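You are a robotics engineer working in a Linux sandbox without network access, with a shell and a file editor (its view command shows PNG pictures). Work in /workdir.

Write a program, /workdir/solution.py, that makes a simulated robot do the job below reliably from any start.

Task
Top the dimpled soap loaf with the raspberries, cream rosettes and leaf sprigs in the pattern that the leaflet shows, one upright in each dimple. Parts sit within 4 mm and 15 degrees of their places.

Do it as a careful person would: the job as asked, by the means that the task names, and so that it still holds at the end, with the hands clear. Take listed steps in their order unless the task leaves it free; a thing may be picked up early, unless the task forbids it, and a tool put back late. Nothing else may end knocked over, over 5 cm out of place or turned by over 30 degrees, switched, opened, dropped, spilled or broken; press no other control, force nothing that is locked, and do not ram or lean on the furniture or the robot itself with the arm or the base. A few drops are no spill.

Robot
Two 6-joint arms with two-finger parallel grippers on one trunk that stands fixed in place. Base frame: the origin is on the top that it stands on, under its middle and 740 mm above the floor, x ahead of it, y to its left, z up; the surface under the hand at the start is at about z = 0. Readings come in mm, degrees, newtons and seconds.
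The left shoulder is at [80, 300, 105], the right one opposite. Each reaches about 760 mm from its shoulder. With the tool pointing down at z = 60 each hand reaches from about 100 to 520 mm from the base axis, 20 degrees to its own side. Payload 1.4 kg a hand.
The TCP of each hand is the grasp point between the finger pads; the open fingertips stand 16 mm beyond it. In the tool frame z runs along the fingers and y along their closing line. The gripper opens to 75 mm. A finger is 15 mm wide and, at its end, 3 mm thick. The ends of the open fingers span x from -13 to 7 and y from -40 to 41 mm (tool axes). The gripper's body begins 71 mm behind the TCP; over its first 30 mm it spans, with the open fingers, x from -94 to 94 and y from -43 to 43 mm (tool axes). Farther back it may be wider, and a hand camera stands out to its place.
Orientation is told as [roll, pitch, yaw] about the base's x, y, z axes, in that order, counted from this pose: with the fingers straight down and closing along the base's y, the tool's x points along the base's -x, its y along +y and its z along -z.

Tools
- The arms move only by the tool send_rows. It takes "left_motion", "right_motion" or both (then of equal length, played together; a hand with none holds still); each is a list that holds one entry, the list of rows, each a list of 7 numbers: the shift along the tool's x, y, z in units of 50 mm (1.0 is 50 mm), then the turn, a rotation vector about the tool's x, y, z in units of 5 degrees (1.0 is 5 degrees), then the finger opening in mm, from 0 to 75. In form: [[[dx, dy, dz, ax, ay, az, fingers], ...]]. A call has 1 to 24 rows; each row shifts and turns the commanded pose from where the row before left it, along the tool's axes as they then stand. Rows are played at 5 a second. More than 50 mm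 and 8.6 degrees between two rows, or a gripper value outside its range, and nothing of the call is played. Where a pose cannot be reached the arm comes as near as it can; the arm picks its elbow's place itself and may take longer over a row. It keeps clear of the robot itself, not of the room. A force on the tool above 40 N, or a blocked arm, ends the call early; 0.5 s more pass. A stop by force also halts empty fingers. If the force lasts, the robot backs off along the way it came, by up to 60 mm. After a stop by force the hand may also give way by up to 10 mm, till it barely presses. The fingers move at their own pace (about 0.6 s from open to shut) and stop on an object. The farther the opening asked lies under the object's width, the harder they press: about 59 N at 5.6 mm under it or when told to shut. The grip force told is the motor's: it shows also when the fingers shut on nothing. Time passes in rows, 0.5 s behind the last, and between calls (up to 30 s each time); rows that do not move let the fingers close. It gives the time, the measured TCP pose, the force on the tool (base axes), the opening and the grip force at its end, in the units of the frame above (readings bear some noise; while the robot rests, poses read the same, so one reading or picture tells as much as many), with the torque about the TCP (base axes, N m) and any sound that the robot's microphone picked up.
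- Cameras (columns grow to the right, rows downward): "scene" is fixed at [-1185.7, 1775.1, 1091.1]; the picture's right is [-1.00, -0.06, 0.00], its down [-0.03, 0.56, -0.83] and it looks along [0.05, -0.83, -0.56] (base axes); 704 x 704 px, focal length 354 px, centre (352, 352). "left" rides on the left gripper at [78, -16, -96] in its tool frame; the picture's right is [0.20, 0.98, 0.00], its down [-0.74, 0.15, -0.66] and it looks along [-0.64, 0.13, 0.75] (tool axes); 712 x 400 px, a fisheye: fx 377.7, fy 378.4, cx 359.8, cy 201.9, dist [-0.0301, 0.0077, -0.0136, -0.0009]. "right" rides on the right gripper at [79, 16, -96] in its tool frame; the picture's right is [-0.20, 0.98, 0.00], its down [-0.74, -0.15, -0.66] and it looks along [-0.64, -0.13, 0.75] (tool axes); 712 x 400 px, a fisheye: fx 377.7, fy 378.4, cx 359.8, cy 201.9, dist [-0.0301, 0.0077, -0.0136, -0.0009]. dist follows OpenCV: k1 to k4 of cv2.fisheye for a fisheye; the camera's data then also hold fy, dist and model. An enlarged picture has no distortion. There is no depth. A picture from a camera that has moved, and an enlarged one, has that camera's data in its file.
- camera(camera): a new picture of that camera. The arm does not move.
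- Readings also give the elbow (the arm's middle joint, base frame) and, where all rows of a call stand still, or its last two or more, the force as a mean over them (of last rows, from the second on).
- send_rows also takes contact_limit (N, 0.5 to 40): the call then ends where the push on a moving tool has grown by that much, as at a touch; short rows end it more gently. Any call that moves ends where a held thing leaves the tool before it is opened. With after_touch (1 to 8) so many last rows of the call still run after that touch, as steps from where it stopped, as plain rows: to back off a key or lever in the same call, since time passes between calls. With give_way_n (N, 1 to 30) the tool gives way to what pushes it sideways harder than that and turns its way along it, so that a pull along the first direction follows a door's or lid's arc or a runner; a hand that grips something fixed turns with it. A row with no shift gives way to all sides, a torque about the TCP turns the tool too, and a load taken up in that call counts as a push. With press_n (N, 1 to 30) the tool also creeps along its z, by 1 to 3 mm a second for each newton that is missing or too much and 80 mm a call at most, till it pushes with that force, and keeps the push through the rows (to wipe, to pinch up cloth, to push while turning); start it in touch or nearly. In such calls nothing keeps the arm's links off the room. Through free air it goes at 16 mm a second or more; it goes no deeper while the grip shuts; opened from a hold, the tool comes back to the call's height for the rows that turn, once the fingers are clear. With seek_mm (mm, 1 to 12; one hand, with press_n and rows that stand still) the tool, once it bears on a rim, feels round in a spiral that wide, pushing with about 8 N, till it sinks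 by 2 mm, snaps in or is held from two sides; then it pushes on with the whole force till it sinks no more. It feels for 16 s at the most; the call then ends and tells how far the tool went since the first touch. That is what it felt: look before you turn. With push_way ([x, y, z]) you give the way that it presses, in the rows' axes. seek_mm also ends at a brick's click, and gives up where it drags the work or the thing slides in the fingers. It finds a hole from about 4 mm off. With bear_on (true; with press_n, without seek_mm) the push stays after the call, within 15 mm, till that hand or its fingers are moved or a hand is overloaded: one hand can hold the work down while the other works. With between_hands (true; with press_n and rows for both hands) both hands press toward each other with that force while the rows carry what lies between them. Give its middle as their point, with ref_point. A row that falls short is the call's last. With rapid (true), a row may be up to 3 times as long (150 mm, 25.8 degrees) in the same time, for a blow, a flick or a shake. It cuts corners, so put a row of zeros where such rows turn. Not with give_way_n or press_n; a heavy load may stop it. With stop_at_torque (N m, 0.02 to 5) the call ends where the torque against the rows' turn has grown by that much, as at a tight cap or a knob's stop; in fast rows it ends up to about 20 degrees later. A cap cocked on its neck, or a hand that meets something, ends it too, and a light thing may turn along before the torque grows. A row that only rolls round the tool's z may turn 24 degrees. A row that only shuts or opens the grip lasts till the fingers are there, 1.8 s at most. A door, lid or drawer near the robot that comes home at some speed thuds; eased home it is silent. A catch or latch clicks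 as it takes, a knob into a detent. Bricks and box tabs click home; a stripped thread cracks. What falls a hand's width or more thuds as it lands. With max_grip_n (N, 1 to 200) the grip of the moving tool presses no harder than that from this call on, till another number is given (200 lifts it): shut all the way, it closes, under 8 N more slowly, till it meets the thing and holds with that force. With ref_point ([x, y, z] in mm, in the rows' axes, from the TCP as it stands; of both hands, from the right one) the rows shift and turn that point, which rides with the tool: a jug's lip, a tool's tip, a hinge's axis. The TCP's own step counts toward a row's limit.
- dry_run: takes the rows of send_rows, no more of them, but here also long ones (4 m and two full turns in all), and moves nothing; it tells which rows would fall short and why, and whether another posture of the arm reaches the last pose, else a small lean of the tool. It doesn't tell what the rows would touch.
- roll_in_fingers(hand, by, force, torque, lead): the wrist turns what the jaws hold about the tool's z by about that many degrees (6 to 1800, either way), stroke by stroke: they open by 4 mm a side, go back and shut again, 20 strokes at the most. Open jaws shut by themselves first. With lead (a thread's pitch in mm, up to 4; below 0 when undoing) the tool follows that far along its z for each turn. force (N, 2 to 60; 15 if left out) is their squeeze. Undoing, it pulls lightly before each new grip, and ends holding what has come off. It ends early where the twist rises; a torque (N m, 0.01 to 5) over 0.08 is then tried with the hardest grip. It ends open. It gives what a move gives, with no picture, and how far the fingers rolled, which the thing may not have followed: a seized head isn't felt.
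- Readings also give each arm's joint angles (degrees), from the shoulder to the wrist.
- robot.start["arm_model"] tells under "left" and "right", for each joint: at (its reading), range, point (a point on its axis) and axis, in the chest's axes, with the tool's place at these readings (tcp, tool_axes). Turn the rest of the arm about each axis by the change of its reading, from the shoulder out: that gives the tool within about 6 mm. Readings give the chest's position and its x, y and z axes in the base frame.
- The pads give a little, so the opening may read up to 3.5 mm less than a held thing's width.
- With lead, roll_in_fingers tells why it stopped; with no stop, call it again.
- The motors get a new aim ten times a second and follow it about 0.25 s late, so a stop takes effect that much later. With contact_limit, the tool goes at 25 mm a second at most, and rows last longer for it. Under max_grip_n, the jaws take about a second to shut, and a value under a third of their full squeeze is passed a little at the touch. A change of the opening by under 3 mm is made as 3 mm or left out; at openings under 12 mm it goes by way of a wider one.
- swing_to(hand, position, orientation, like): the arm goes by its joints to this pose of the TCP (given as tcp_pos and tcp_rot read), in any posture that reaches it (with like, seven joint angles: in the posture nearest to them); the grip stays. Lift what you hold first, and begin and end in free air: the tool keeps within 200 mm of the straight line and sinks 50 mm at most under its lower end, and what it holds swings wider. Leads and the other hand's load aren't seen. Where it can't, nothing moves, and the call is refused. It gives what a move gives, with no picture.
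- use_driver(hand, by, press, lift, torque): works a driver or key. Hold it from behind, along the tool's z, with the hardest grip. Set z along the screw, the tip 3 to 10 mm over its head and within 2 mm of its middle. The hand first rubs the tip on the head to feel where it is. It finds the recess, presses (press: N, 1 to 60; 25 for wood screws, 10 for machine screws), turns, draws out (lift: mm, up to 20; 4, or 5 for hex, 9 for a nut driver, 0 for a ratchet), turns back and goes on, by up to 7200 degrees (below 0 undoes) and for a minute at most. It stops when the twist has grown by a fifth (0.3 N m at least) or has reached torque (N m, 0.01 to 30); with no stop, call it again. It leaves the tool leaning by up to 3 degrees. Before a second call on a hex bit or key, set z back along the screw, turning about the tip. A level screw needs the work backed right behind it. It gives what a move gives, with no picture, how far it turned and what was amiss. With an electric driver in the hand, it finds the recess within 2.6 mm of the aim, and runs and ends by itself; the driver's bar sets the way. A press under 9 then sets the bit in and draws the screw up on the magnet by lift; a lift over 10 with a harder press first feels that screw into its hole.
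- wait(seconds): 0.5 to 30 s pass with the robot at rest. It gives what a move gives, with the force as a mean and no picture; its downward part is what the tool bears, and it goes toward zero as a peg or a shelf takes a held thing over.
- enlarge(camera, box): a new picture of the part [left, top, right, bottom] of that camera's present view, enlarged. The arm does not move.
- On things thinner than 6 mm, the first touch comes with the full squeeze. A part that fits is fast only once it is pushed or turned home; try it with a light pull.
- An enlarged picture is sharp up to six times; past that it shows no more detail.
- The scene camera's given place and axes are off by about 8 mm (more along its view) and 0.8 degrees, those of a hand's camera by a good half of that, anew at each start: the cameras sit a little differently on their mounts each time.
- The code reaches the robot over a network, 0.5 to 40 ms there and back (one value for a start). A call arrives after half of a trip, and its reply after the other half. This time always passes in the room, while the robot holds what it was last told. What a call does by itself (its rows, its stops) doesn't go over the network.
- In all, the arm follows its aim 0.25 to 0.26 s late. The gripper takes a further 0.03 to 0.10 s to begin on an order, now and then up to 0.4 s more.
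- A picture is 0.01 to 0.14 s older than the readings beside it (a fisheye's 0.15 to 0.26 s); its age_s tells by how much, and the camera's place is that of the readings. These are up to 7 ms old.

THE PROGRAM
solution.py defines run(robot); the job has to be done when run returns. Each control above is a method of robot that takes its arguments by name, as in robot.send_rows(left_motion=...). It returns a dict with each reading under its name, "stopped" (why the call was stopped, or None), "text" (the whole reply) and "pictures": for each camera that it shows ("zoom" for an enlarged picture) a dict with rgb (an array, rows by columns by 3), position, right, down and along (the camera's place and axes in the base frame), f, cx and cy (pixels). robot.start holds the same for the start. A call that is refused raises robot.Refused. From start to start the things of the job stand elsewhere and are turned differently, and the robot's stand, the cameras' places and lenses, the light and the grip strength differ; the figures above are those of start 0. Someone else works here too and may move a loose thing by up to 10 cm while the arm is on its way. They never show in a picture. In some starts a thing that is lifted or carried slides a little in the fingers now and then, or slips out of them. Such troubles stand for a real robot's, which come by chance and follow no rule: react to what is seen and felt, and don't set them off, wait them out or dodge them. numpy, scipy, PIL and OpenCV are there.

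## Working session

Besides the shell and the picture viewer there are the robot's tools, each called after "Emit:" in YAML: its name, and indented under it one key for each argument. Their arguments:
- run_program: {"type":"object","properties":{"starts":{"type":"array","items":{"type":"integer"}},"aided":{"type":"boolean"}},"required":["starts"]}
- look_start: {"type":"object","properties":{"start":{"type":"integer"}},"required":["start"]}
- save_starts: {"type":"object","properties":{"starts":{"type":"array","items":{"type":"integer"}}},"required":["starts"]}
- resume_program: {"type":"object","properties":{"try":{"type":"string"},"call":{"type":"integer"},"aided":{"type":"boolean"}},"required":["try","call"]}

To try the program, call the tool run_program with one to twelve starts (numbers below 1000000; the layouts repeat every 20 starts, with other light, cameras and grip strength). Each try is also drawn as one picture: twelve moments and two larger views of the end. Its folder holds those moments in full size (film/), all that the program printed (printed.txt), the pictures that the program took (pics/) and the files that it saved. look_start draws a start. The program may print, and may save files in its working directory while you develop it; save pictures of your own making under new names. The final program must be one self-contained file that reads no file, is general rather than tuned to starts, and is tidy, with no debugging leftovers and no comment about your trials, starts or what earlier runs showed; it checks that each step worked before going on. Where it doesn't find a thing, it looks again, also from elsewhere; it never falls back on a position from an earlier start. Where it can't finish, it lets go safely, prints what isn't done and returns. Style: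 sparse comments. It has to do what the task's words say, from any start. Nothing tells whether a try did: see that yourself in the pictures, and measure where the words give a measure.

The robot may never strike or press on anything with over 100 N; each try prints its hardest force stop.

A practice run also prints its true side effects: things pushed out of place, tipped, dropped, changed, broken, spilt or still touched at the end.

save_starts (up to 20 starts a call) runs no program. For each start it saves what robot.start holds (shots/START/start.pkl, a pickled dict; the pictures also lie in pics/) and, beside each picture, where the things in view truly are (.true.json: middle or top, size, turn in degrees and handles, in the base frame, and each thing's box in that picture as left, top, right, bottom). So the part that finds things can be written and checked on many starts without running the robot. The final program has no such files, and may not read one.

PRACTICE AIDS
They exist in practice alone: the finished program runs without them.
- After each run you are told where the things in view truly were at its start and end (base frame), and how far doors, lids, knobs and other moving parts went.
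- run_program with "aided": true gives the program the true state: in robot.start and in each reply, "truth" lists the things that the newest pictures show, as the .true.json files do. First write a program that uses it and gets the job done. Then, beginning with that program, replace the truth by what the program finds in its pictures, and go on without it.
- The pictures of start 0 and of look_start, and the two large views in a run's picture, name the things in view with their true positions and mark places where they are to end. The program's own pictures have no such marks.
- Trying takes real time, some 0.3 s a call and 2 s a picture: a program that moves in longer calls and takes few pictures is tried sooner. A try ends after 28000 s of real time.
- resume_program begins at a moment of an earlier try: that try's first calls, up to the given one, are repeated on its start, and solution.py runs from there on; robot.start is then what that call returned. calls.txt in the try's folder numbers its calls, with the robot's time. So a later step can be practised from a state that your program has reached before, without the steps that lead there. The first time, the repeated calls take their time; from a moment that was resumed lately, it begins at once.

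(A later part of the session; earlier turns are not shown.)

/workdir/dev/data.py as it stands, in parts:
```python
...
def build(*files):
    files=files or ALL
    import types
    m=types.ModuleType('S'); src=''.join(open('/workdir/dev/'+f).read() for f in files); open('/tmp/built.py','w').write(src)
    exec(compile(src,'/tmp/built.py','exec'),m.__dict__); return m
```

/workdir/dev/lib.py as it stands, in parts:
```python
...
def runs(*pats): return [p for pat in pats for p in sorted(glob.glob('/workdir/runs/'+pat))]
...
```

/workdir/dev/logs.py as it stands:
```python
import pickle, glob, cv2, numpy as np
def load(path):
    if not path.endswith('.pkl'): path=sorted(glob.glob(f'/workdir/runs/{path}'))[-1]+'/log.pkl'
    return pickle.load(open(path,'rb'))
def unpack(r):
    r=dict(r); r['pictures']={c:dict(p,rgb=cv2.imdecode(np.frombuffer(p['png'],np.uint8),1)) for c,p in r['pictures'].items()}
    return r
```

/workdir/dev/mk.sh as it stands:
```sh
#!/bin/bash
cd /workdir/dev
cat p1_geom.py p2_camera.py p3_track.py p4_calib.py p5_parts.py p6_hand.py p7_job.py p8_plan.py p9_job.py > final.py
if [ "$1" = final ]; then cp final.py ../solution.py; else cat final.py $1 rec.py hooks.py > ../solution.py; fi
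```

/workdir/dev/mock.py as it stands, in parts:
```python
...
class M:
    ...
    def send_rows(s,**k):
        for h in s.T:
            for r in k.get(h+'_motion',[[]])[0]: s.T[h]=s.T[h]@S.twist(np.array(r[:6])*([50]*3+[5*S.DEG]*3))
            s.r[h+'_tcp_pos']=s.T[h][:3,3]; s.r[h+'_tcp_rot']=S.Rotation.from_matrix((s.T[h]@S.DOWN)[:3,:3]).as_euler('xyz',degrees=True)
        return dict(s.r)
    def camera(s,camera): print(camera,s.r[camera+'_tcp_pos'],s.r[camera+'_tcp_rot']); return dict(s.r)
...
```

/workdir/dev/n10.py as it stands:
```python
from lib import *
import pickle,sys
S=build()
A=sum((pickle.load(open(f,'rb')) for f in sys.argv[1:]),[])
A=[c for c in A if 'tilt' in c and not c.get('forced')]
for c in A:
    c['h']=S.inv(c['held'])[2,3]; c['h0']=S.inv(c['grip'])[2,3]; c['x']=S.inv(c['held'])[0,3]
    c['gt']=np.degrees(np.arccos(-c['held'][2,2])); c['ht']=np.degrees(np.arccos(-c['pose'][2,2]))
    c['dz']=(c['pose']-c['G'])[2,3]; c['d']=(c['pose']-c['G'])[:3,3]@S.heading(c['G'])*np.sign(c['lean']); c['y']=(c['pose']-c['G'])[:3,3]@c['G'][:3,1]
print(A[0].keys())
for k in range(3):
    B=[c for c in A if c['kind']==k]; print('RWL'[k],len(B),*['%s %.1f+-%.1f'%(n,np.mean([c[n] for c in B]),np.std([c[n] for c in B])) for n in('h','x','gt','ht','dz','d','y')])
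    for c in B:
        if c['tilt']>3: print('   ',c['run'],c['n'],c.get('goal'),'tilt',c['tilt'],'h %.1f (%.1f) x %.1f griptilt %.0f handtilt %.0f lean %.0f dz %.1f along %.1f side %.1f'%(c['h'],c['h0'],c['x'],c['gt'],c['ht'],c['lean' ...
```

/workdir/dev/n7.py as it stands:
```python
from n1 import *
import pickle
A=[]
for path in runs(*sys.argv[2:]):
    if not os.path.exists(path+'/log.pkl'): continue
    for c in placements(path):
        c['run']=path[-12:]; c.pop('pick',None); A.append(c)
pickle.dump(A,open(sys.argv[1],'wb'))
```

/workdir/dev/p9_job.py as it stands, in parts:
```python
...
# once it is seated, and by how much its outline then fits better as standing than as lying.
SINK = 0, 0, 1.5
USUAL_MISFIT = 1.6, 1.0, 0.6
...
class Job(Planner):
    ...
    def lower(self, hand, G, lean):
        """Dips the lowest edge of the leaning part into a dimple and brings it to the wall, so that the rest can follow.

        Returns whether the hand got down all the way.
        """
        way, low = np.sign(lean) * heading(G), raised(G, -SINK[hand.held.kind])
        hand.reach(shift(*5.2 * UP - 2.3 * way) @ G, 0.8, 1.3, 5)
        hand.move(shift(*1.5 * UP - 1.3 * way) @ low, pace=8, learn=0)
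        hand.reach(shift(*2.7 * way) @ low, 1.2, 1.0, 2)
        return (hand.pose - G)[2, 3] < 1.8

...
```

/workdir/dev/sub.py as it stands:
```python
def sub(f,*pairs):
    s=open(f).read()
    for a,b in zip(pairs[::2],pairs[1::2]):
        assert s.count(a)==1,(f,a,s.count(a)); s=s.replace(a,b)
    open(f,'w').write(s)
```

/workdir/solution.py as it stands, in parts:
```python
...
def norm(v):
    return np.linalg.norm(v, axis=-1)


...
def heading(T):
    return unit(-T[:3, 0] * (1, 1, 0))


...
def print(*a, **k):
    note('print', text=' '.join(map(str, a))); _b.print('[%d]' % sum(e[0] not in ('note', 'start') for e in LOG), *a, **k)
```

```bash
cd /workdir/dev; cat k8.py | head -40; python k8.py 032_start120 270 284; python k8.py 032_start130 380 394
```

```text
from lib import *
import sys
S=build(); L=load(runs(sys.argv[1])[0]+'/log.pkl'); n=0; lo,hi=int(sys.argv[2]),int(sys.argv[3])
for t,kw,r in L:
    if t not in('note','start'): n+=1
    if not lo<=n<=hi: continue
    if t=='send_rows': print(n,'rows',r['right_ft_force'],r['right_grip_width'],r['right_gripper_force'])
    if t!='note': continue
    if kw=='part': print(n,'fit guess',r['guess'][:3,3],None if r['T'] is None else (r['T'][:3,3],round(r['share'],2),r['n']),r['where'][:30])
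    if kw=='move': print(n,'move',r['goal'][:3,3] if r['goal'].ndim==2 else '',r['pose'][:3,3],r['where'][:30])
    if kw=='lowered': print(n,'lowered',r['ok'],r['G'][:3,3],r['held'][:3,3],(r['pose']@r['held'])[:3,3])
    if kw=='carried': print(n,'site',r['site'][:3,3])
270 rows [-1.1, -2.5, -1.5] 19.2 7.0
270 move  [ 244.7   37.2  120.1] travel<carry<place<advance
271 site [ 242.8   36.7   73.0]
272 rows [-0.2, 1.4, 0.5] 19.2 7.4
272 move [ 242.1   35.9   92.4] [ 241.8   35.3   90.8] reach<place<advance
273 fit guess [ 242.2   35.7   85.6] (array([ 242.3,   35.8,   85.6]), np.float64(0.75), 36) best_fit<check_grip<place<adva
273 fit guess [ 242.2   35.7   82.6] (array([ 242.3,   35.7,   82.6]), np.float64(0.3), 40) best_fit<check_grip<place<adva
273 fit guess [ 242.2   35.7   79.6] (array([ 242.2,   35.7,   79.6]), np.float64(0.34), 44) best_fit<check_grip<place<adva
273 fit guess [ 243.7   38.4   85.6] (array([ 243.7,   38.3,   85.5]), np.float64(0.67), 33) best_fit<check_grip<place<adva
273 fit guess [ 245.1   41.0   85.6] (array([ 245.1,   41.0,   85.5]), np.float64(0.43), 35) best_fit<check_grip<place<adva
274 rows [1.0, 2.3, 1.0] 19.2 6.6
274 move [ 243.1   37.8   85.6] [ 242.2   38.0   87.2] reach<lower<place<advance
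275 rows [-0.6, -2.4, -1.5] 19.2 7.3
275 move [ 243.1   37.8   85.6] [ 242.8   37.5   85.4] reach<lower<place<advance
276 rows [0.4, 1.9, 1.4] 19.2 7.1
276 move [ 242.6   36.9   81.9] [ 242.6   37.3   82.4] lower<place<advance
277 rows [0.0, -1.4, 1.0] 19.2 7.1
277 move [ 240.7   33.4   80.4] [ 242.6   35.7   81.4] reach<lower<place<advance
278 rows [0.2, -1.1, 1.2] 19.2 6.6
278 move [ 240.7   33.4   80.4] [ 242.2   35.6   81.7] reach<lower<place<advance
278 lowered True [ 242.0   35.8   80.4] [-0.2 -0.2  5.2] [ 242.9   36.5   76.6]
279 rows [-0.1, 0.4, -0.1] 26.2 0.0
280 rows [-0.9, -0.9, -0.6] 26.2 0.1
280 move [ 240.2   31.7  111.5] [ 239.6   31.2  110.7] place<advance
281 fit guess [ 242.7   36.5   73.0] (array([ 244.1,   38.8,   73.0]), np.float64(0.93), 72) locate<place<advance
282 rows [2.3, -0.5, -1.4] 26.2 0.0
282 move  [ 217.1 -350.4  119.7] travel<approach<pick<advance
283 rows [0.6, -0.4, 0.2] 29.2 0.0
284 fit guess [ 217.6 -351.8    4.0] (array([ 217.6, -351.7,    4.0]), np.float64(0.95), 73) locate<approach<pick<advance
380 rows [-0.7, -1.4, -0.6] 19.8 5.5
380 move  [ 186.2 -108.8  119.8] travel<carry<place<advance
381 site [ 185.3 -110.8   73.0]
382 rows [-0.5, -1.3, 0.8] 19.8 4.9
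382 move [ 187.3 -108.9   91.3] [ 185.9 -108.9   90.6] reach<place<advance
383 fit guess [ 183.8 -112.7   86.3] (array([ 183.8, -112.7,   86.4]), np.float64(0.85), 40) best_fit<check_grip<place<adva
383 fit guess [ 183.8 -112.7   83.3] (array([ 183.9, -112.6,   83.4]), np.float64(0.55), 44) best_fit<check_grip<place<adva
383 fit guess [ 183.8 -112.7   80.3] (array([ 183.8, -112.7,   80.3]), np.float64(0.32), 47) best_fit<check_grip<place<adva
383 fit guess [ 186.5 -111.4   86.3] (array([ 186.4, -111.4,   86.3]), np.float64(0.66), 38) best_fit<check_grip<place<adva
383 fit guess [ 189.2 -110.0   86.3] (array([ 189.2, -110.1,   86.3]), np.float64(0.37), 38) best_fit<check_grip<place<adva
384 rows [1.4, 0.3, 1.0] 19.8 5.3
384 move [ 185.2 -109.9   84.5] [ 184.1 -110.8   84.1] reach<lower<place<advance
385 rows [-2.3, -1.8, -1.4] 19.8 5.3
385 move [ 185.2 -109.9   84.5] [ 184.9 -110.3   84.0] reach<lower<place<advance
386 rows [0.9, 1.3, 2.5] 19.8 5.1
386 move [ 186.1 -109.4   80.8] [ 186.5 -108.4   82.1] lower<place<advance
387 rows [0.0, 0.0, 0.9] 19.8 5.3
387 move [ 189.7 -107.6   79.3] [ 186.9 -108.9   81.3] reach<lower<place<advance
388 rows [1.0, 0.9, 2.1] 19.8 5.2
388 move [ 189.7 -107.6   79.3] [ 188.8 -108.7   81.1] reach<lower<place<advance
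388 lowered True [ 187.3 -108.8   79.3] [ 2.7 -0.8  4.1] [ 186.7 -110.6   77.0]
389 rows [0.2, 1.3, 0.7] 26.8 0.0
390 rows [0.0, -0.1, -1.0] 26.8 0.0
390 move [ 189.1 -109.0  113.0] [ 190.7 -107.0  112.7] place<advance
391 fit guess [ 185.3 -110.8   73.0] (array([ 185.3, -109.9,   73.0]), np.float64(0.82), 73) locate<place<advance
392 rows [-3.0, 0.7, -2.1] 26.8 0.1
392 move  [ 306.8 -299.7  119.8] travel<approach<pick<advance
393 rows [0.2, -0.2, 0.6] 29.8 0.0
394 fit guess [ 306.5 -296.2    4.0] (array([ 306.5, -296.2,    4.0]), np.float64(0.95), 82) locate<approach<pick<advance
```

```bash
cd /workdir/dev; cat > r4.py <<'E'
"""variants of the lowering: r4.py run first last 'n:dx,dy,dz' ... (extra shift, base axes with x along the lean way, spread over call n; 'n+:..' = an extra call after n)"""
from lib import *
import sys
S=build()
L=load(runs(sys.argv[1])[0]+'/log.pkl'); lo,hi=int(sys.argv[2]),int(sys.argv[3]); n=0; calls={}
for t,kw,r in L:
    if t not in('note','start'):
        n+=1
        if lo<=n<=hi: calls[n]=kw
    elif kw=='lowered' and lo<=n<=hi: G,lean=r['G'],r['lean']
way=np.sign(lean)*S.heading(G); side=np.cross(S.UP,way); R=G[:3,:3]
key=[k for k in calls[lo] if k.endswith('motion')][0]; hand=key[:-7]
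out={float(n):kw for n,kw in calls.items()}
for j,a in enumerate(sys.argv[4:]):
    w,v=a.split(':'); v=np.array(v.split(','),float); d=R.T@(v[0]*way+v[1]*side+v[2]*S.UP)/50
    if w.endswith('+'):
        out[int(w[:-1])+0.01*(j+1)]={key:[[[*map(float,d/2),0,0,0,0]]*2]}
    else:
        for row in calls[int(w)][key][0][:2]:
            for i in range(3): row[i]+=float(d[i]/2)
out=dict(sorted(out.items()))
open('../solution.py','w').write('''import numpy as np
CALLS=%r
H=%r
def run(robot):
    for n,kw in CALLS.items():
        r=robot.send_rows(**kw)
        print(n,r[H+'_tcp_pos'],r[H+'_ft_force'],r[H+'_grip_width'])
    r=robot.camera(camera=H)
    p=np.array(r[H+'_tcp_pos'])
    print([(y['name'],y['centre'],y['tilt']) for y in r.get('truth') or [] if np.linalg.norm((np.array(y['centre'])-p)[:2])<22 and y['size'][0]<40])
''' % (out,hand))
E
python r4.py 032_start120 276 280 276:0,0,-1.5
```

```text
(no output)
```

Emit:
resume_program:
  try: "032_start120"
  call: 275
  aided: true

```text
start 120: the program crashed; ended at 474 s after 6 calls; force stops 0; side effects: none; picture: runs/033_start120/film.png
truly, at the start (base frame, mm): dimpled soap loaf middle [247.0, -66.0, 44.0], turned 110.0 degrees; raspberry embed middle [322.0, 190.0, 14.0], turned -65.0 degrees; raspberry embed middle [272.0, 281.0, 14.0], turned 51.0 degrees; raspberry embed middle [272.0, 235.0, 14.0], turned 98.0 degrees; raspberry embed middle [272.0, 189.0, 14.0], turned 145.0 degrees; raspberry embed middle [318.0, 281.0, 14.0], turned -168.0 degrees; raspberry embed middle [318.0, 235.0, 14.0], turned -121.0 degrees; cream rosette middle [223.0, -299.0, 15.0], turned -90.0 degrees; cream rosette middle [223.0, -345.0, 15.0], turned -43.0 degrees; cream rosette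 middle [223.0, -391.0, 15.0], turned 4.0 degrees; cream rosette middle [269.0, -299.0, 15.0], turned 51.0 degrees; cream rosette middle [269.0, -345.0, 15.0], turned 98.0 degrees; cream rosette middle [269.0, -391.0, 15.0], turned 145.0 degrees; leaf sprig middle [317.0, -336.0, 17.0], turned -143.0 degrees; leaf sprig middle [351.0, -400.0, 17.0], turned 8.0 degrees; leaf sprig middle [315.0, -391.0, 17.0], turned 4.0 degrees
truly, at the end (base frame, mm): dimpled soap loaf middle [247.0, -66.0, 44.0], turned 110.0 degrees; raspberry embed middle [204.0, 54.0, 83.0], turned -100.0 degrees; raspberry embed middle [294.0, -116.0, 83.0], turned -65.0 degrees; raspberry embed middle [292.0, -184.0, 83.0], turned -15.0 degrees; raspberry embed middle [245.0, -134.0, 83.0], turned -59.0 degrees; raspberry embed middle [261.0, -104.0, 83.0], turned 50.0 degrees; raspberry embed middle [201.0, -15.0, 83.0], turned 46.0 degrees; raspberry embed middle [233.0, -26.0, 83.0], turned 159.0 degrees; raspberry embed middle [250.0, 4.0, 83.0], turned -144.0 degrees; cream rosette middle [237.0, 43.0, 84.0], turned -9.0 degrees; cream rosette middle [223.0, -345.0, 15.0], turned -43.0 degrees; cream rosette middle [223.0, -391.0, 15.0], turned 4.0 degrees; cream rosette middle [269.0, -299.0, 15.0], turned 51.0 degrees; cream rosette middle [269.0, -345.0, 15.0], turned 98.0 degrees; cream rosette middle [269.0, -391.0, 15.0], turned 145.0 degrees; leaf sprig middle [317.0, -336.0, 17.0], turned -143.0 degrees
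276.0 [232.2, 44.8, 100.6] [0.7, 2.5, 2.2] 19.2
277.0 [231.8, 43.5, 100.4] [-0.2, 1.8, 2.0] 19.2
278.0 [230.1, 43.8, 99.9] [-0.5, -1.3, -0.1] 19.2
279.0 [228.8, 41.8, 97.6] [0.1, -1.6, 1.1] 26.2
280.0 [228.2, 39.7, 127.5] [-1.5, -3.1, -1.4] 26.2
Traceback (most recent call last):
  File "solution.py", line 9, in run
    p=np.array(r[H+'_tcp_pos'])
               ~^^^^^^^^^^^^^^
KeyError: 'right_tcp_pos'
```

```bash
cd /workdir/dev; python - <<'E'
from sub import sub
sub('p9_job.py', 'SINK = 0, 0, 1.5', 'SINK = 0.8, 1.5, 1.5')
sub('p9_job.py', 'return (hand.pose - G)[2, 3] < 1.8', 'return (hand.pose - G)[2, 3] < 1.2')
E
./mk.sh
```

```text
(no output)
```

Emit:
run_program:
  starts: [132,134,135,136,137,138,139,140,150,146,151,144]
  aided: true

```text
start 132: the program ran to its end; ended at 914 s after 560 calls; force stops 0; side effects: none; picture: runs/034_start132/film.png
truly, at the start (base frame, mm): dimpled soap loaf middle [274.0, -98.0, 44.0], turned -93.0 degrees; raspberry embed middle [276.0, 231.0, 14.0], turned -90.0 degrees; raspberry embed middle [364.0, 126.0, 14.0], turned -159.0 degrees; raspberry embed middle [276.0, 139.0, 14.0], turned 4.0 degrees; raspberry embed middle [268.0, 190.0, 14.0], turned -12.0 degrees; raspberry embed middle [322.0, 185.0, 14.0], turned 98.0 degrees; raspberry embed middle [322.0, 139.0, 14.0], turned 145.0 degrees; raspberry embed middle [368.0, 231.0, 14.0], turned -168.0 degrees; raspberry embed middle [368.0, 185.0, 14.0], turned -121.0 degrees; cream rosette middle [273.0, -349.0, 15.0], turned -90.0 degrees; cream rosette middle [290.0, -394.0, 15.0], turned 12.0 degrees; cream rosette middle [273.0, -441.0, 15.0], turned 4.0 degrees; cream rosette middle [319.0, -349.0, 15.0], turned 51.0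 degrees; cream rosette middle [363.0, -447.0, 15.0], turned 30.0 degrees; cream rosette middle [319.0, -441.0, 15.0], turned 145.0 degrees; leaf sprig middle [365.0, -349.0, 17.0], turned -90.0 degrees
truly, at the end (base frame, mm): dimpled soap loaf middle [337.0, -128.0, 44.0], turned -92.0 degrees; raspberry embed middle [338.0, -85.0, 83.0], turned -116.0 degrees; raspberry embed middle [341.0, -2.0, 83.0], turned -159.0 degrees; raspberry embed middle [332.0, -253.0, 83.0], turned -56.0 degrees; raspberry embed middle [309.0, -189.0, 83.0], turned -50.0 degrees; raspberry embed middle [334.0, -170.0, 83.0], turned 38.0 degrees; raspberry embed middle [364.0, -192.0, 83.0], turned 105.0 degrees; raspberry embed middle [313.0, -65.0, 83.0], turned -171.0 degrees; raspberry embed middle [366.0, -65.0, 83.0], turned -147.0 degrees; cream rosette middle [368.0, -25.0, 84.0], turned -32.0 degrees; cream rosette middle [341.0, -44.0, 84.0], turned 78.0 degrees; cream rosette middle [311.0, -106.0, 84.0], turned 60.0 degrees; cream rosette middle [363.0, -151.0, 84.0], turned 80.0 degrees; cream rosette middle [306.0, -233.0, 84.0], turned 72.0 degrees; cream rosette middle [335.0, -212.0, 84.0], turned -166.0 degrees; leaf sprig middle [315.0, -23.0, 86.0], turned -58.0 degrees
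[560] real 1790 s, cpu 86 s, 1981 entries

start 134: the program ran to its end; ended at 914 s after 540 calls; force stops 0; side effects: none; picture: runs/034_start134/film.png
truly, at the start (base frame, mm): dimpled soap loaf middle [228.0, 61.0, 44.0], turned -84.0 degrees; raspberry embed middle [226.0, 381.0, 14.0], turned -90.0 degrees; raspberry embed middle [213.0, 324.0, 14.0], turned -4.0 degrees; raspberry embed middle [226.0, 289.0, 14.0], turned 4.0 degrees; raspberry embed middle [272.0, 381.0, 14.0], turned 51.0 degrees; raspberry embed middle [272.0, 335.0, 14.0], turned 98.0 degrees; raspberry embed middle [272.0, 289.0, 14.0], turned 145.0 degrees; raspberry embed middle [318.0, 381.0, 14.0], turned -168.0 degrees; raspberry embed middle [318.0, 335.0, 14.0], turned -121.0 degrees; cream rosette middle [223.0, -245.0, 15.0], turned -43.0 degrees; cream rosette middle [223.0, -291.0, 15.0], turned 4.0 degrees; cream rosette middle [269.0, -199.0, 15.0], turned 51.0 degrees; cream rosette middle [269.0, -245.0, 15.0], turned 98.0 degrees; cream rosette middle [269.0, -291.0, 15.0], turned 145.0 degrees; leaf sprig middle [315.0, -199.0, 17.0], turned -90.0 degrees; leaf sprig middle [315.0, -245.0, 17.0], turned -43.0 degrees
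truly, at the end (base frame, mm): dimpled soap loaf middle [228.0, 61.0, 44.0], turned -84.0 degrees; raspberry embed middle [261.0, 2.0, 83.0], turned -153.0 degrees; raspberry embed middle [242.0, -64.0, 83.0], turned -95.0 degrees; raspberry embed middle [207.0, -5.0, 83.0], turned -24.0 degrees; raspberry embed middle [195.0, 120.0, 83.0], turned -2.0 degrees; raspberry embed middle [225.0, 102.0, 83.0], turned 35.0 degrees; raspberry embed middle [233.0, 19.0, 83.0], turned 99.0 degrees; raspberry embed middle [216.0, 186.0, 83.0], turned 134.0 degrees; raspberry embed middle [250.0, 126.0, 83.0], turned -144.0 degrees; cream rosette middle [198.0, 78.0, 84.0], turned -103.0 degrees; cream rosette middle [219.0, 143.0, 84.0], turned 33.0 degrees; cream rosette middle [244.0, 168.0, 85.0], turned -48.0 degrees; cream rosette middle [213.0, -46.0, 84.0], turned 72.0 degrees; cream rosette middle [237.0, -24.0, 84.0], turned 139.0 degrees; cream rosette middle [257.0, 41.0, 84.0], turned -172.0 degrees; leaf sprig middle [229.0, 61.0, 86.0], turned -48.0 degrees
[540] real 1795 s, cpu 94 s, 2105 entries

start 135: the program ran to its end; ended at 930 s after 567 calls; force stops 0; side effects: none; picture: runs/034_start135/film.png
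truly, at the start (base frame, mm): dimpled soap loaf middle [312.0, -60.0, 44.0], turned -76.0 degrees; raspberry embed middle [276.0, 281.0, 14.0], turned -90.0 degrees; raspberry embed middle [276.0, 235.0, 14.0], turned -43.0 degrees; raspberry embed middle [276.0, 189.0, 14.0], turned 4.0 degrees; raspberry embed middle [322.0, 281.0, 14.0], turned 51.0 degrees; raspberry embed middle [322.0, 235.0, 14.0], turned 98.0 degrees; raspberry embed middle [322.0, 189.0, 14.0], turned 145.0 degrees; raspberry embed middle [369.0, 182.0, 14.0], turned -103.0 degrees; raspberry embed middle [368.0, 235.0, 14.0], turned -121.0 degrees; cream rosette middle [273.0, -299.0, 15.0], turned -90.0 degrees; cream rosette middle [273.0, -345.0, 15.0], turned -43.0 degrees; cream rosette middle [273.0, -391.0, 15.0], turned 4.0 degrees; cream rosette middle [319.0, -299.0, 15.0], turned 51.0 degrees; cream rosette middle [319.0, -345.0, 15.0], turned 98.0 degrees; cream rosette middle [319.0, -391.0, 15.0], turned 145.0 degrees; leaf sprig middle [365.0, -299.0, 17.0], turned -90.0 degrees
truly, at the end (base frame, mm): dimpled soap loaf middle [312.0, -60.0, 44.0], turned -76.0 degrees; raspberry embed middle [302.0, -127.0, 83.0], turned 153.0 degrees; raspberry embed middle [354.0, -113.0, 83.0], turned -62.0 degrees; raspberry embed middle [345.0, -182.0, 83.0], turned -40.0 degrees; raspberry embed middle [323.0, -99.0, 83.0], turned -2.0 degrees; raspberry embed middle [302.0, -18.0, 83.0], turned 59.0 degrees; raspberry embed middle [269.0, -5.0, 83.0], turned 155.0 degrees; raspberry embed middle [281.0, 62.0, 85.0], turned -126.0 degrees; raspberry embed middle [323.0, 7.0, 83.0], turned -152.0 degrees; cream rosette middle [312.0, 48.0, 84.0], turned -31.0 degrees; cream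 rosette middle [292.0, 20.0, 84.0], turned 15.0 degrees; cream rosette middle [280.0, -46.0, 84.0], turned 68.0 degrees; cream rosette middle [343.0, -74.0, 84.0], turned 89.0 degrees; cream rosette middle [333.0, -141.0, 84.0], turned 128.0 degrees; cream rosette middle [312.0, -168.0, 84.0], turned -167.0 degrees; leaf sprig middle [261.0, 35.0, 86.0], turned -56.0 degrees
[567] real 1809 s, cpu 92 s, 2168 entries

start 136: the program ran to its end; ended at 1083 s after 656 calls; force stops 0; side effects: none; picture: runs/034_start136/film.png
truly, at the start (base frame, mm): dimpled soap loaf middle [256.0, -9.0, 44.0], turned -72.0 degrees; raspberry embed middle [234.0, 317.0, 14.0], turned -90.0 degrees; raspberry embed middle [234.0, 271.0, 14.0], turned -43.0 degrees; raspberry embed middle [233.0, 225.0, 14.0], turned 4.0 degrees; raspberry embed middle [280.0, 316.0, 14.0], turned 51.0 degrees; raspberry embed middle [330.0, 226.0, 14.0], turned 136.0 degrees; raspberry embed middle [279.0, 224.0, 14.0], turned 145.0 degrees; raspberry embed middle [326.0, 316.0, 14.0], turned -168.0 degrees; raspberry embed middle [326.0, 270.0, 14.0], turned -121.0 degrees; cream rosette middle [223.0, -249.0, 15.0], turned -90.0 degrees; cream rosette middle [223.0, -295.0, 15.0], turned -43.0 degrees; cream rosette middle [223.0, -341.0, 15.0], turned 4.0 degrees; cream rosette middle [269.0, -249.0, 15.0], turned 51.0 degrees; cream rosette middle [286.0, -298.0, 15.0], turned -173.0 degrees; cream rosette middle [355.0, -250.0, 15.0], turned -117.0 degrees; leaf sprig middle [315.0, -249.0, 17.0], turned -90.0 degrees
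truly, at the end (base frame, mm): dimpled soap loaf middle [256.0, -9.0, 44.0], turned -72.0 degrees; raspberry embed middle [296.0, -127.0, 83.0], turned -173.0 degrees; raspberry embed middle [250.0, -76.0, 83.0], turned 2.0 degrees; raspberry embed middle [301.0, -60.0, 83.0], turned 1.0 degrees; raspberry embed middle [269.0, -47.0, 83.0], turned -13.0 degrees; raspberry embed middle [217.0, 110.0, 83.0], turned 104.0 degrees; raspberry embed middle [212.0, 44.0, 83.0], turned 176.0 degrees; raspberry embed middle [241.0, 32.0, 83.0], turned 131.0 degrees; raspberry embed middle [262.0, 60.0, 83.0], turned -110.0 degrees; cream rosette middle [222.0, 3.0, 84.0], turned -71.0 degrees; cream rosette middle [249.0, 99.0, 84.0], turned 57.0 degrees; cream rosette middle [229.0, 72.0, 84.0], turned 78.0 degrees; cream rosette middle [288.0, -21.0, 84.0], turned 78.0 degrees; cream rosette middle [282.0, -89.0, 84.0], turned -157.0 degrees; cream rosette middle [263.0, -117.0, 84.0], turned -96.0 degrees; leaf sprig middle [257.0, -8.0, 86.0], turned -42.0 degrees
[584] unseat 18 W suspect
[613] a cream rosette doesn't look as expected
[656] real 2028 s, cpu 110 s, 2676 entries

start 137: the program ran to its end; ended at 909 s after 552 calls; force stops 0; side effects: none; picture: runs/034_start137/film.png
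truly, at the start (base frame, mm): dimpled soap loaf middle [258.0, -6.0, 44.0], turned -80.0 degrees; raspberry embed middle [226.0, 331.0, 14.0], turned -90.0 degrees; raspberry embed middle [226.0, 285.0, 14.0], turned -43.0 degrees; raspberry embed middle [272.0, 331.0, 14.0], turned 51.0 degrees; raspberry embed middle [272.0, 285.0, 14.0], turned 98.0 degrees; raspberry embed middle [272.0, 239.0, 14.0], turned 145.0 degrees; raspberry embed middle [318.0, 331.0, 14.0], turned -168.0 degrees; raspberry embed middle [325.0, 291.0, 14.0], turned 147.0 degrees; cream rosette middle [223.0, -249.0, 15.0], turned -90.0 degrees; cream rosette middle [223.0, -295.0, 15.0], turned -43.0 degrees; cream rosette middle [223.0, -341.0, 15.0], turned 4.0 degrees; cream rosette middle [269.0, -249.0, 15.0], turned 51.0 degrees; cream rosette middle [269.0, -295.0, 15.0], turned 98.0 degrees; cream rosette middle [269.0, -341.0, 15.0], turned 145.0 degrees; leaf sprig middle [315.0, -249.0, 17.0], turned -90.0 degrees; leaf sprig middle [315.0, -295.0, 17.0], turned -43.0 degrees
truly, at the end (base frame, mm): dimpled soap loaf middle [258.0, -6.0, 44.0], turned -80.0 degrees; raspberry embed middle [244.0, -72.0, 83.0], turned 124.0 degrees; raspberry embed middle [280.0, -129.0, 83.0], turned -131.0 degrees; raspberry embed middle [295.0, -62.0, 83.0], turned -33.0 degrees; raspberry embed middle [249.0, 37.0, 83.0], turned -11.0 degrees; raspberry embed middle [264.0, -47.0, 83.0], turned 54.0 degrees; raspberry embed middle [219.0, 51.0, 83.0], turned 153.0 degrees; raspberry embed middle [272.0, 61.0, 83.0], turned 154.0 degrees; raspberry embed middle [234.0, 119.0, 83.0], turned 113.0 degrees; cream rosette middle [226.0, 10.0, 84.0], turned -69.0 degrees; cream rosette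 middle [266.0, 102.0, 84.0], turned 37.0 degrees; cream rosette middle [242.0, 76.0, 84.0], turned 100.0 degrees; cream rosette middle [250.0, -114.0, 84.0], turned 66.0 degrees; cream rosette middle [273.0, -88.0, 84.0], turned -144.0 degrees; leaf sprig middle [281.0, 20.0, 86.0], turned -91.0 degrees; leaf sprig middle [212.0, 93.0, 86.0], turned -15.0 degrees
[552] real 1804 s, cpu 91 s, 1946 entries

start 138: the program ran to its end; ended at 1171 s after 659 calls; force stops 0; side effects: none; picture: runs/034_start138/film.png
truly, at the start (base frame, mm): dimpled soap loaf middle [209.0, 46.0, 44.0], turned -67.0 degrees; raspberry embed middle [262.0, 279.0, 14.0], turned 107.0 degrees; raspberry embed middle [214.0, 372.0, 14.0], turned 55.0 degrees; raspberry embed middle [217.0, 326.0, 14.0], turned 102.0 degrees; raspberry embed middle [221.0, 280.0, 14.0], turned 149.0 degrees; raspberry embed middle [260.0, 375.0, 14.0], turned -164.0 degrees; raspberry embed middle [263.0, 329.0, 14.0], turned -117.0 degrees; cream rosette middle [302.0, -298.0, 15.0], turned 89.0 degrees; cream rosette middle [219.0, -199.0, 15.0], turned 51.0 degrees; cream rosette middle [219.0, -245.0, 15.0], turned 98.0 degrees; cream rosette middle [219.0, -291.0, 15.0], turned 145.0 degrees; leaf sprig middle [265.0, -199.0, 17.0], turned -90.0 degrees; leaf sprig middle [265.0, -245.0, 17.0], turned -43.0 degrees; leaf sprig middle [265.0, -291.0, 17.0], turned 4.0 degrees; leaf sprig middle [311.0, -199.0, 17.0], turned 51.0 degrees; leaf sprig middle [311.0, -245.0, 17.0], turned 98.0 degrees
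truly, at the end (base frame, mm): dimpled soap loaf middle [209.0, 46.0, 44.0], turned -67.0 degrees; raspberry embed middle [210.0, -21.0, 83.0], turned -128.0 degrees; raspberry embed middle [192.0, 86.0, 83.0], turned 58.0 degrees; raspberry embed middle [160.0, 94.0, 83.0], turned 33.0 degrees; raspberry embed middle [258.0, -68.0, 83.0], turned 5.0 degrees; raspberry embed middle [224.0, 7.0, 83.0], turned 80.0 degrees; raspberry embed middle [160.0, 161.0, 83.0], turned 119.0 degrees; raspberry embed middle [211.0, 115.0, 83.0], turned -88.0 degrees; cream rosette middle [193.0, 153.0, 84.0], turned 4.0 degrees; cream rosette middle [225.0, -62.0, 84.0], turned 7.0 degrees; cream rosette middle [242.0, -32.0, 84.0], turned 157.0 degrees; cream rosette middle [241.0, 37.0, 84.0], turned 64.0 degrees; cream rosette middle [175.0, 55.0, 84.0], turned 107.0 degrees; cream rosette middle [175.0, 124.0, 84.0], turned -132.0 degrees; leaf sprig middle [210.0, 46.0, 86.0], turned -43.0 degrees; leaf sprig middle [224.0, 76.0, 86.0], turned 45.0 degrees
[131] a raspberry doesn't look as expected
[321] the right hand was stopped: stopped in row 5 (right hand): the held thing left the tool; the commanded pose is now the measured one
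[372] the right hand was stopped: stopped in row 6 (right hand): the held thing left the tool; the commanded pose is now the measured one
[523] a leaf sprig doesn't look as expected
[659] real 2170 s, cpu 124 s, 2521 entries

start 139: the program ran to its end; ended at 1015 s after 600 calls; force stops 0; side effects: none; picture: runs/034_start139/film.png
truly, at the start (base frame, mm): dimpled soap loaf middle [277.0, 1.0, 44.0], turned 107.0 degrees; raspberry embed middle [226.0, 331.0, 14.0], turned -90.0 degrees; raspberry embed middle [226.0, 285.0, 14.0], turned -43.0 degrees; raspberry embed middle [226.0, 239.0, 14.0], turned 4.0 degrees; raspberry embed middle [272.0, 331.0, 14.0], turned 51.0 degrees; raspberry embed middle [312.0, 229.0, 14.0], turned 5.0 degrees; raspberry embed middle [272.0, 239.0, 14.0], turned 145.0 degrees; raspberry embed middle [318.0, 331.0, 14.0], turned -168.0 degrees; raspberry embed middle [318.0, 285.0, 14.0], turned -121.0 degrees; cream rosette middle [223.0, -249.0, 15.0], turned -90.0 degrees; cream rosette middle [355.0, -353.0, 15.0], turned -152.0 degrees; cream rosette middle [223.0, -341.0, 15.0], turned 4.0 degrees; cream rosette middle [269.0, -249.0, 15.0], turned 51.0 degrees; cream rosette middle [269.0, -295.0, 15.0], turned 98.0 degrees; cream rosette middle [269.0, -341.0, 15.0], turned 145.0 degrees; leaf sprig middle [315.0, -249.0, 17.0], turned -90.0 degrees
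truly, at the end (base frame, mm): dimpled soap loaf middle [277.0, 1.0, 44.0], turned 107.0 degrees; raspberry embed middle [269.0, -67.0, 83.0], turned 80.0 degrees; raspberry embed middle [313.0, -120.0, 83.0], turned -129.0 degrees; raspberry embed middle [320.0, -51.0, 83.0], turned -1.0 degrees; raspberry embed middle [289.0, -39.0, 83.0], turned -15.0 degrees; raspberry embed middle [242.0, 121.0, 83.0], turned -24.0 degrees; raspberry embed middle [265.0, 41.0, 83.0], turned 105.0 degrees; raspberry embed middle [286.0, 69.0, 83.0], turned -177.0 degrees; raspberry embed middle [234.0, 54.0, 83.0], turned -117.0 degrees; cream rosette middle [253.0, 80.0, 84.0], turned -25.0 degrees; cream rosette middle [281.0, -108.0, 84.0], turned -85.0 degrees; cream rosette middle [274.0, 110.0, 84.0], turned 102.0 degrees; cream rosette middle [301.0, -81.0, 84.0], turned 98.0 degrees; cream rosette middle [245.0, 13.0, 84.0], turned 138.0 degrees; cream rosette middle [308.0, -13.0, 84.0], turned -166.0 degrees; leaf sprig middle [278.0, 1.0, 86.0], turned -46.0 degrees
[600] real 1942 s, cpu 95 s, 2095 entries

start 140: the program ran to its end; ended at 903 s after 539 calls; force stops 0; side effects: none; picture: runs/034_start140/film.png
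truly, at the start (base frame, mm): dimpled soap loaf middle [247.0, -66.0, 44.0], turned 110.0 degrees; raspberry embed middle [322.0, 190.0, 14.0], turned -65.0 degrees; raspberry embed middle [226.0, 235.0, 14.0], turned -43.0 degrees; raspberry embed middle [272.0, 281.0, 14.0], turned 51.0 degrees; raspberry embed middle [272.0, 235.0, 14.0], turned 98.0 degrees; raspberry embed middle [272.0, 189.0, 14.0], turned 145.0 degrees; raspberry embed middle [318.0, 281.0, 14.0], turned -168.0 degrees; raspberry embed middle [318.0, 235.0, 14.0], turned -121.0 degrees; cream rosette middle [223.0, -299.0, 15.0], turned -90.0 degrees; cream rosette middle [223.0, -345.0, 15.0], turned -43.0 degrees; cream rosette middle [223.0, -391.0, 15.0], turned 4.0 degrees; cream rosette middle [269.0, -299.0, 15.0], turned 51.0 degrees; cream rosette middle [269.0, -345.0, 15.0], turned 98.0 degrees; cream rosette middle [269.0, -391.0, 15.0], turned 145.0 degrees; leaf sprig middle [317.0, -336.0, 17.0], turned -143.0 degrees; leaf sprig middle [351.0, -400.0, 17.0], turned 8.0 degrees
truly, at the end (base frame, mm): dimpled soap loaf middle [247.0, -66.0, 44.0], turned 110.0 degrees; raspberry embed middle [203.0, 54.0, 83.0], turned -100.0 degrees; raspberry embed middle [244.0, -134.0, 83.0], turned -116.0 degrees; raspberry embed middle [292.0, -183.0, 83.0], turned -14.0 degrees; raspberry embed middle [296.0, -116.0, 83.0], turned 31.0 degrees; raspberry embed middle [262.0, -104.0, 83.0], turned 51.0 degrees; raspberry embed middle [202.0, -15.0, 83.0], turned 46.0 degrees; raspberry embed middle [234.0, -25.0, 83.0], turned 145.0 degrees; raspberry embed middle [250.0, 4.0, 83.0], turned -143.0 degrees; cream rosette middle [236.0, 42.0, 84.0], turned -44.0 degrees; cream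 rosette middle [219.0, 14.0, 84.0], turned 48.0 degrees; cream rosette middle [214.0, -56.0, 84.0], turned 78.0 degrees; cream rosette middle [281.0, -77.0, 84.0], turned 92.0 degrees; cream rosette middle [276.0, -144.0, 84.0], turned 161.0 degrees; cream rosette middle [258.0, -174.0, 84.0], turned -156.0 degrees; leaf sprig middle [187.0, 24.0, 86.0], turned -94.0 degrees
[539] real 1779 s, cpu 87 s, 1915 entries

start 150: the program ran to its end; ended at 924 s after 545 calls; force stops 0; side effects: none; picture: runs/034_start150/film.png
truly, at the start (base frame, mm): dimpled soap loaf middle [237.0, -13.0, 44.0], turned -101.0 degrees; raspberry embed middle [236.0, 329.0, 14.0], turned -94.0 degrees; raspberry embed middle [233.0, 283.0, 14.0], turned -47.0 degrees; raspberry embed middle [230.0, 237.0, 14.0], turned 0.0 degrees; raspberry embed middle [282.0, 326.0, 14.0], turned 47.0 degrees; raspberry embed middle [279.0, 280.0, 14.0], turned 94.0 degrees; raspberry embed middle [276.0, 234.0, 14.0], turned 141.0 degrees; raspberry embed middle [328.0, 322.0, 14.0], turned -172.0 degrees; raspberry embed middle [332.0, 256.0, 14.0], turned 172.0 degrees; cream rosette middle [223.0, -249.0, 15.0], turned -90.0 degrees; cream rosette middle [223.0, -295.0, 15.0], turned -43.0 degrees; cream rosette middle [223.0, -341.0, 15.0], turned 4.0 degrees; cream rosette middle [269.0, -249.0, 15.0], turned 51.0 degrees; cream rosette middle [269.0, -295.0, 15.0], turned 98.0 degrees; cream rosette middle [269.0, -341.0, 15.0], turned 145.0 degrees; leaf sprig middle [315.0, -249.0, 17.0], turned -90.0 degrees
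truly, at the end (base frame, mm): dimpled soap loaf middle [237.0, -13.0, 44.0], turned -101.0 degrees; raspberry embed middle [198.0, -70.0, 83.0], turned -133.0 degrees; raspberry embed middle [215.0, -137.0, 83.0], turned -134.0 degrees; raspberry embed middle [252.0, -78.0, 83.0], turned -53.0 degrees; raspberry embed middle [245.0, 30.0, 83.0], turned -16.0 degrees; raspberry embed middle [229.0, -53.0, 83.0], turned 20.0 degrees; raspberry embed middle [223.0, 54.0, 83.0], turned 121.0 degrees; raspberry embed middle [275.0, 45.0, 83.0], turned 128.0 degrees; raspberry embed middle [261.0, 110.0, 83.0], turned 138.0 degrees; cream rosette middle [213.0, 12.0, 84.0], turned -84.0 degrees; cream rosette middle [282.0, 86.0, 84.0], turned 10.0 degrees; cream rosette middle [252.0, 69.0, 84.0], turned 84.0 degrees; cream rosette middle [191.0, -111.0, 84.0], turned 53.0 degrees; cream rosette middle [221.0, -96.0, 84.0], turned -146.0 degrees; leaf sprig middle [267.0, 3.0, 86.0], turned -73.0 degrees; leaf sprig middle [230.0, 95.0, 86.0], turned -42.0 degrees
[545] real 1841 s, cpu 104 s, 2173 entries

start 146: the program ran to its end; ended at 1024 s after 604 calls; force stops 0; side effects: none; picture: runs/034_start146/film.png
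truly, at the start (base frame, mm): dimpled soap loaf middle [198.0, -15.0, 44.0], turned -103.0 degrees; raspberry embed middle [222.0, 331.0, 14.0], turned 51.0 degrees; raspberry embed middle [279.0, 238.0, 14.0], turned 80.0 degrees; raspberry embed middle [222.0, 239.0, 14.0], turned 145.0 degrees; raspberry embed middle [268.0, 331.0, 14.0], turned -168.0 degrees; raspberry embed middle [268.0, 285.0, 14.0], turned -121.0 degrees; cream rosette middle [173.0, -249.0, 15.0], turned -90.0 degrees; cream rosette middle [173.0, -295.0, 15.0], turned -43.0 degrees; cream rosette middle [304.0, -346.0, 15.0], turned -43.0 degrees; cream rosette middle [219.0, -249.0, 15.0], turned 51.0 degrees; cream rosette middle [219.0, -295.0, 15.0], turned 98.0 degrees; cream rosette middle [219.0, -341.0, 15.0], turned 145.0 degrees; leaf sprig middle [265.0, -249.0, 17.0], turned -90.0 degrees; leaf sprig middle [265.0, -295.0, 17.0], turned -43.0 degrees; leaf sprig middle [174.0, -341.0, 17.0], turned -129.0 degrees; leaf sprig middle [311.0, -249.0, 17.0], turned 51.0 degrees
truly, at the end (base frame, mm): dimpled soap loaf middle [198.0, -15.0, 44.0], turned -103.0 degrees; raspberry embed middle [160.0, -70.0, 83.0], turned -125.0 degrees; raspberry embed middle [226.0, 108.0, 83.0], turned -47.0 degrees; raspberry embed middle [240.0, 40.0, 83.0], turned 69.0 degrees; raspberry embed middle [189.0, -55.0, 83.0], turned 96.0 degrees; raspberry embed middle [187.0, 52.0, 83.0], turned 131.0 degrees; raspberry embed middle [208.0, 28.0, 83.0], turned -178.0 degrees; cream rosette middle [249.0, 80.0, 84.0], turned 175.0 degrees; cream rosette middle [147.0, -111.0, 84.0], turned 117.0 degrees; cream rosette middle [218.0, 67.0, 84.0], turned 162.0 degrees; cream rosette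 middle [178.0, 12.0, 84.0], turned -62.0 degrees; leaf sprig middle [168.0, -29.0, 86.0], turned 19.0 degrees; leaf sprig middle [196.0, 93.0, 86.0], turned -34.0 degrees; leaf sprig middle [198.0, -16.0, 86.0], turned 74.0 degrees; leaf sprig middle [230.0, 0.0, 86.0], turned 139.0 degrees; raspberry tray middle [222.0, 285.0, 6.0], turned -90.0 degrees
[284] the right hand was stopped: stopped in row 21 (right hand): the held thing left the tool; the commanded pose is now the measured one
[604] real 1955 s, cpu 96 s, 2075 entries

start 151: the program ran to its end; ended at 1147 s after 654 calls; force stops 0; side effects: none; picture: runs/034_start151/film.png
truly, at the start (base frame, mm): dimpled soap loaf middle [230.0, -17.0, 44.0], turned -49.0 degrees; raspberry embed middle [219.0, 323.0, 14.0], turned -89.0 degrees; raspberry embed middle [220.0, 277.0, 14.0], turned -42.0 degrees; raspberry embed middle [265.0, 324.0, 14.0], turned 52.0 degrees; raspberry embed middle [323.0, 228.0, 14.0], turned -132.0 degrees; raspberry embed middle [267.0, 232.0, 14.0], turned 146.0 degrees; raspberry embed middle [311.0, 325.0, 14.0], turned -167.0 degrees; raspberry embed middle [312.0, 279.0, 14.0], turned -120.0 degrees; cream rosette middle [223.0, -249.0, 15.0], turned -90.0 degrees; cream rosette middle [223.0, -295.0, 15.0], turned -43.0 degrees; cream rosette middle [223.0, -341.0, 15.0], turned 4.0 degrees; cream rosette middle [269.0, -249.0, 15.0], turned 51.0 degrees; cream rosette middle [311.0, -254.0, 15.0], turned -24.0 degrees; cream rosette middle [269.0, -341.0, 15.0], turned 145.0 degrees; leaf sprig middle [355.0, -355.0, 17.0], turned -119.0 degrees; leaf sprig middle [315.0, -295.0, 17.0], turned -43.0 degrees
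truly, at the end (base frame, mm): dimpled soap loaf middle [230.0, -17.0, 44.0], turned -49.0 degrees; raspberry embed middle [313.0, -111.0, 83.0], turned -179.0 degrees; raspberry embed middle [251.0, -82.0, 83.0], turned -147.0 degrees; raspberry embed middle [257.0, -48.0, 83.0], turned -38.0 degrees; raspberry embed middle [291.0, -46.0, 83.0], turned 40.0 degrees; raspberry embed middle [209.0, 47.0, 83.0], turned 134.0 degrees; raspberry embed middle [169.0, 13.0, 83.0], turned 70.0 degrees; raspberry embed middle [201.0, 15.0, 83.0], turned 146.0 degrees; raspberry embed middle [147.0, 76.0, 83.0], turned -179.0 degrees; cream rosette middle [196.0, -20.0, 84.0], turned -38.0 degrees; cream rosette middle [181.0, 79.0, 84.0], turned 19.0 degrees; cream rosette middle [174.0, 46.0, 84.0], turned 96.0 degrees; cream rosette middle [284.0, -81.0, 84.0], turned 81.0 degrees; cream rosette middle [278.0, -115.0, 84.0], turned 11.0 degrees; cream rosette middle [264.0, -16.0, 84.0], turned -151.0 degrees; leaf sprig middle [230.0, -17.0, 86.0], turned -32.0 degrees
[551] unseat 2 L suspect
[654] real 2162 s, cpu 127 s, 2764 entries

start 144: the program ran to its end; ended at 923 s after 563 calls; force stops 0; side effects: none; picture: runs/034_start144/film.png
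truly, at the start (base frame, mm): dimpled soap loaf middle [269.0, 40.0, 44.0], turned -110.0 degrees; raspberry embed middle [222.0, 379.0, 14.0], turned -88.0 degrees; raspberry embed middle [320.0, 285.0, 14.0], turned -170.0 degrees; raspberry embed middle [225.0, 287.0, 14.0], turned 6.0 degrees; raspberry embed middle [268.0, 380.0, 14.0], turned 53.0 degrees; raspberry embed middle [269.0, 334.0, 14.0], turned 100.0 degrees; raspberry embed middle [271.0, 288.0, 14.0], turned 147.0 degrees; raspberry embed middle [314.0, 382.0, 14.0], turned -166.0 degrees; raspberry embed middle [315.0, 336.0, 14.0], turned -119.0 degrees; cream rosette middle [223.0, -199.0, 15.0], turned -90.0 degrees; cream rosette middle [223.0, -245.0, 15.0], turned -43.0 degrees; cream rosette middle [223.0, -291.0, 15.0], turned 4.0 degrees; cream rosette middle [269.0, -199.0, 15.0], turned 51.0 degrees; cream rosette middle [269.0, -245.0, 15.0], turned 98.0 degrees; cream rosette middle [269.0, -291.0, 15.0], turned 145.0 degrees; leaf sprig middle [355.0, -283.0, 17.0], turned 10.0 degrees
truly, at the end (base frame, mm): dimpled soap loaf middle [269.0, 40.0, 44.0], turned -110.0 degrees; raspberry embed middle [273.0, -27.0, 83.0], turned -168.0 degrees; raspberry embed middle [266.0, 109.0, 83.0], turned 160.0 degrees; raspberry embed middle [227.0, -79.0, 83.0], turned -86.0 degrees; raspberry embed middle [283.0, 80.0, 83.0], turned -9.0 degrees; raspberry embed middle [255.0, 2.0, 83.0], turned 28.0 degrees; raspberry embed middle [222.0, -10.0, 83.0], turned 117.0 degrees; raspberry embed middle [314.0, 157.0, 83.0], turned 150.0 degrees; raspberry embed middle [316.0, 91.0, 83.0], turned -153.0 degrees; cream rosette middle [251.0, 69.0, 84.0], turned 65.0 degrees; cream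 rosette middle [298.0, 118.0, 84.0], turned 64.0 degrees; cream rosette middle [331.0, 130.0, 84.0], turned -66.0 degrees; cream rosette middle [207.0, -49.0, 84.0], turned 20.0 degrees; cream rosette middle [241.0, -38.0, 84.0], turned 139.0 degrees; cream rosette middle [287.0, 11.0, 84.0], turned 148.0 degrees; leaf sprig middle [270.0, 40.0, 86.0], turned 46.0 degrees
[563] real 1820 s, cpu 91 s, 1970 entries
```

```bash
cd /workdir/dev; python z1.py '034*'; python n7.py /tmp/pd.pkl '034*' >/dev/null; python n10.py /tmp/pd.pkl; cat i1.py
```

```text
34_start132 unseen [2, 9, 13] odd [] max off 2.2
34_start134 unseen [13] odd ['W18 t11 off0.3 z85 @539'] max off 1.9
34_start135 unseen [2, 9, 13] odd ['R12 t12 off0.6 z85 @566'] max off 2.5
34_start136 unseen [2, 13] odd [] max off 2.3
34_start137 unseen [2, 13] odd [] max off 2.4
34_start138 unseen [13] odd [] max off 2.0
34_start139 unseen [2, 13] odd [] max off 2.1
34_start140 unseen [2, 9] odd [] max off 2.4
34_start144 unseen [13] odd [] max off 2.4
34_start146 unseen [13, 16] odd [] max off 2.5
34_start150 unseen [13] odd [] max off 2.2
34_start151 unseen [2] odd [] max off 2.3
dict_keys(['n', 'side', 'kind', 'grip', 'run', 'goal', 'site', 'G', 'lean', 'pose', 'held', 'released', 'tilt', 'off', 'z', 'h', 'h0', 'x', 'gt', 'ht', 'dz', 'd', 'y'])
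R 102 h 3.7+-1.0 x 0.7+-1.1 gt 6.7+-7.2 ht 12.4+-7.5 dz 0.1+-0.7 d 1.3+-0.7 y 0.0+-0.5
    034_start135 273 12 tilt 11 h 4.0 (4.0) x 0.2 griptilt 0 handtilt 11 lean -10 dz 1.2 along 0.3 side 0.4 [-0.5 -0.3  8.0]
W 75 h 4.5+-0.8 x 0.3+-1.0 gt 3.6+-5.7 ht 10.9+-6.0 dz -0.5+-0.8 d 0.8+-0.8 y 0.2+-0.5
    034_start134 277 18 tilt 12 h 5.8 (5.8) x -1.1 griptilt 20 handtilt 30 lean -10 dz 0.8 along 0.2 side -0.3 [ 0.1 -0.2  8.0]
    034_start136 312 18 tilt 12 h 3.6 (3.6) x 0.9 griptilt 9 handtilt 21 lean -10 dz 1.8 along -1.4 side -0.1 [-0.3  0.8  9.0]
    034_start136 312 18 tilt 12 h 3.6 (3.6) x 0.9 griptilt 9 handtilt 21 lean -10 dz 1.8 along -1.4 side -0.1 [-0.3  0.8  9.0]
L 40 h 5.0+-1.2 x 0.3+-1.0 gt 2.5+-5.1 ht 11.5+-5.5 dz -0.6+-0.5 d 1.3+-0.9 y 0.1+-0.4
    034_start151 493 2 tilt 72 h 10.7 (4.6) x -0.6 griptilt 0 handtilt 10 lean -10 dz -1.6 along 1.9 side -0.0 [ 4.6  5.5  8.0]
"""inspection verdicts against the truth"""
from lib import *
import sys,pickle
S=build(); KIND={'rasp':0,'crea':1,'leaf':2}
def cases(path):
    L=load(path+'/log.pkl'); n=0; out=[]; asked=[]; seen=[]; k=0
    for i,(t,kw,r) in enumerate(L):
        if t not in('note','start'): n+=1
        if t=='camera': seen.append((n,r.get('truth') or []))
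        if t!='note': continue
        if kw=='inspect': asked=r['dimples']; k+=1
        if kw=='misfit' and r['dimple'] in asked: out.append(dict(r,n=n,k=k,single=len(asked)==1,run=path[-11:],i=i))
    acts=[]; n=0
    for t,kw,r in L:
        if t not in('note','start'): n+=1
        if t=='note' and kw in('pick','lowered','perched'): acts.append((n,(r['T'] if kw=='pick' else r['G'])[:3,3] if kw!='perched' else r['at']))
    for c in out:
        p=S.apply(c['loaf'],S.DIMPLES[c['dimple']]+6*S.UP)
        near=[n for n,X in acts if S.norm((X-p)[:2])<20]
        lo=max([0]+[n+3 for n in near if n<c['n']]); hi=min([1e9]+[n for n in near if n>=c['n']])
        P=[(abs(n-c['n']),y) for n,tr in seen if lo<=n<=hi for y in tr if y['size'][0]<40 and KIND.get(y['name'][:4])==c['kind'] and S.norm((np.array(y['centre'])-p)[:2])<16 and y['centre'][2]<96]
        y=min(P,key=lambda a:a[0])[1] if P else None
        c['tilt']=y['tilt'] if y else -1; c['z']=y['centre'][2] if y else -1
    return out
if __name__=='__main__':
    A=[c for path in runs(*sys.argv[1:]) for c in cases(path)]
    pickle.dump(A,open('/tmp/insp.pkl','wb'))
    for run in sorted({c['run'] for c in A}):
        print(run)
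        for k in sorted({c['k'] for c in A if c['run']==run}):
            B=[c for c in A if c['run']==run and c['k']==k]
            print('  ',B[0]['n'],len(B[0]['pics']),' '.join('%s%d:%.1f%s'%('RWL'[c['kind']],c['dimple'],c['value'],'' if 0<=c['tilt']<3 else '[%d]'%c['tilt']) for c in B if c['single'] or c['value']>1 or c['tilt']>=3))
```

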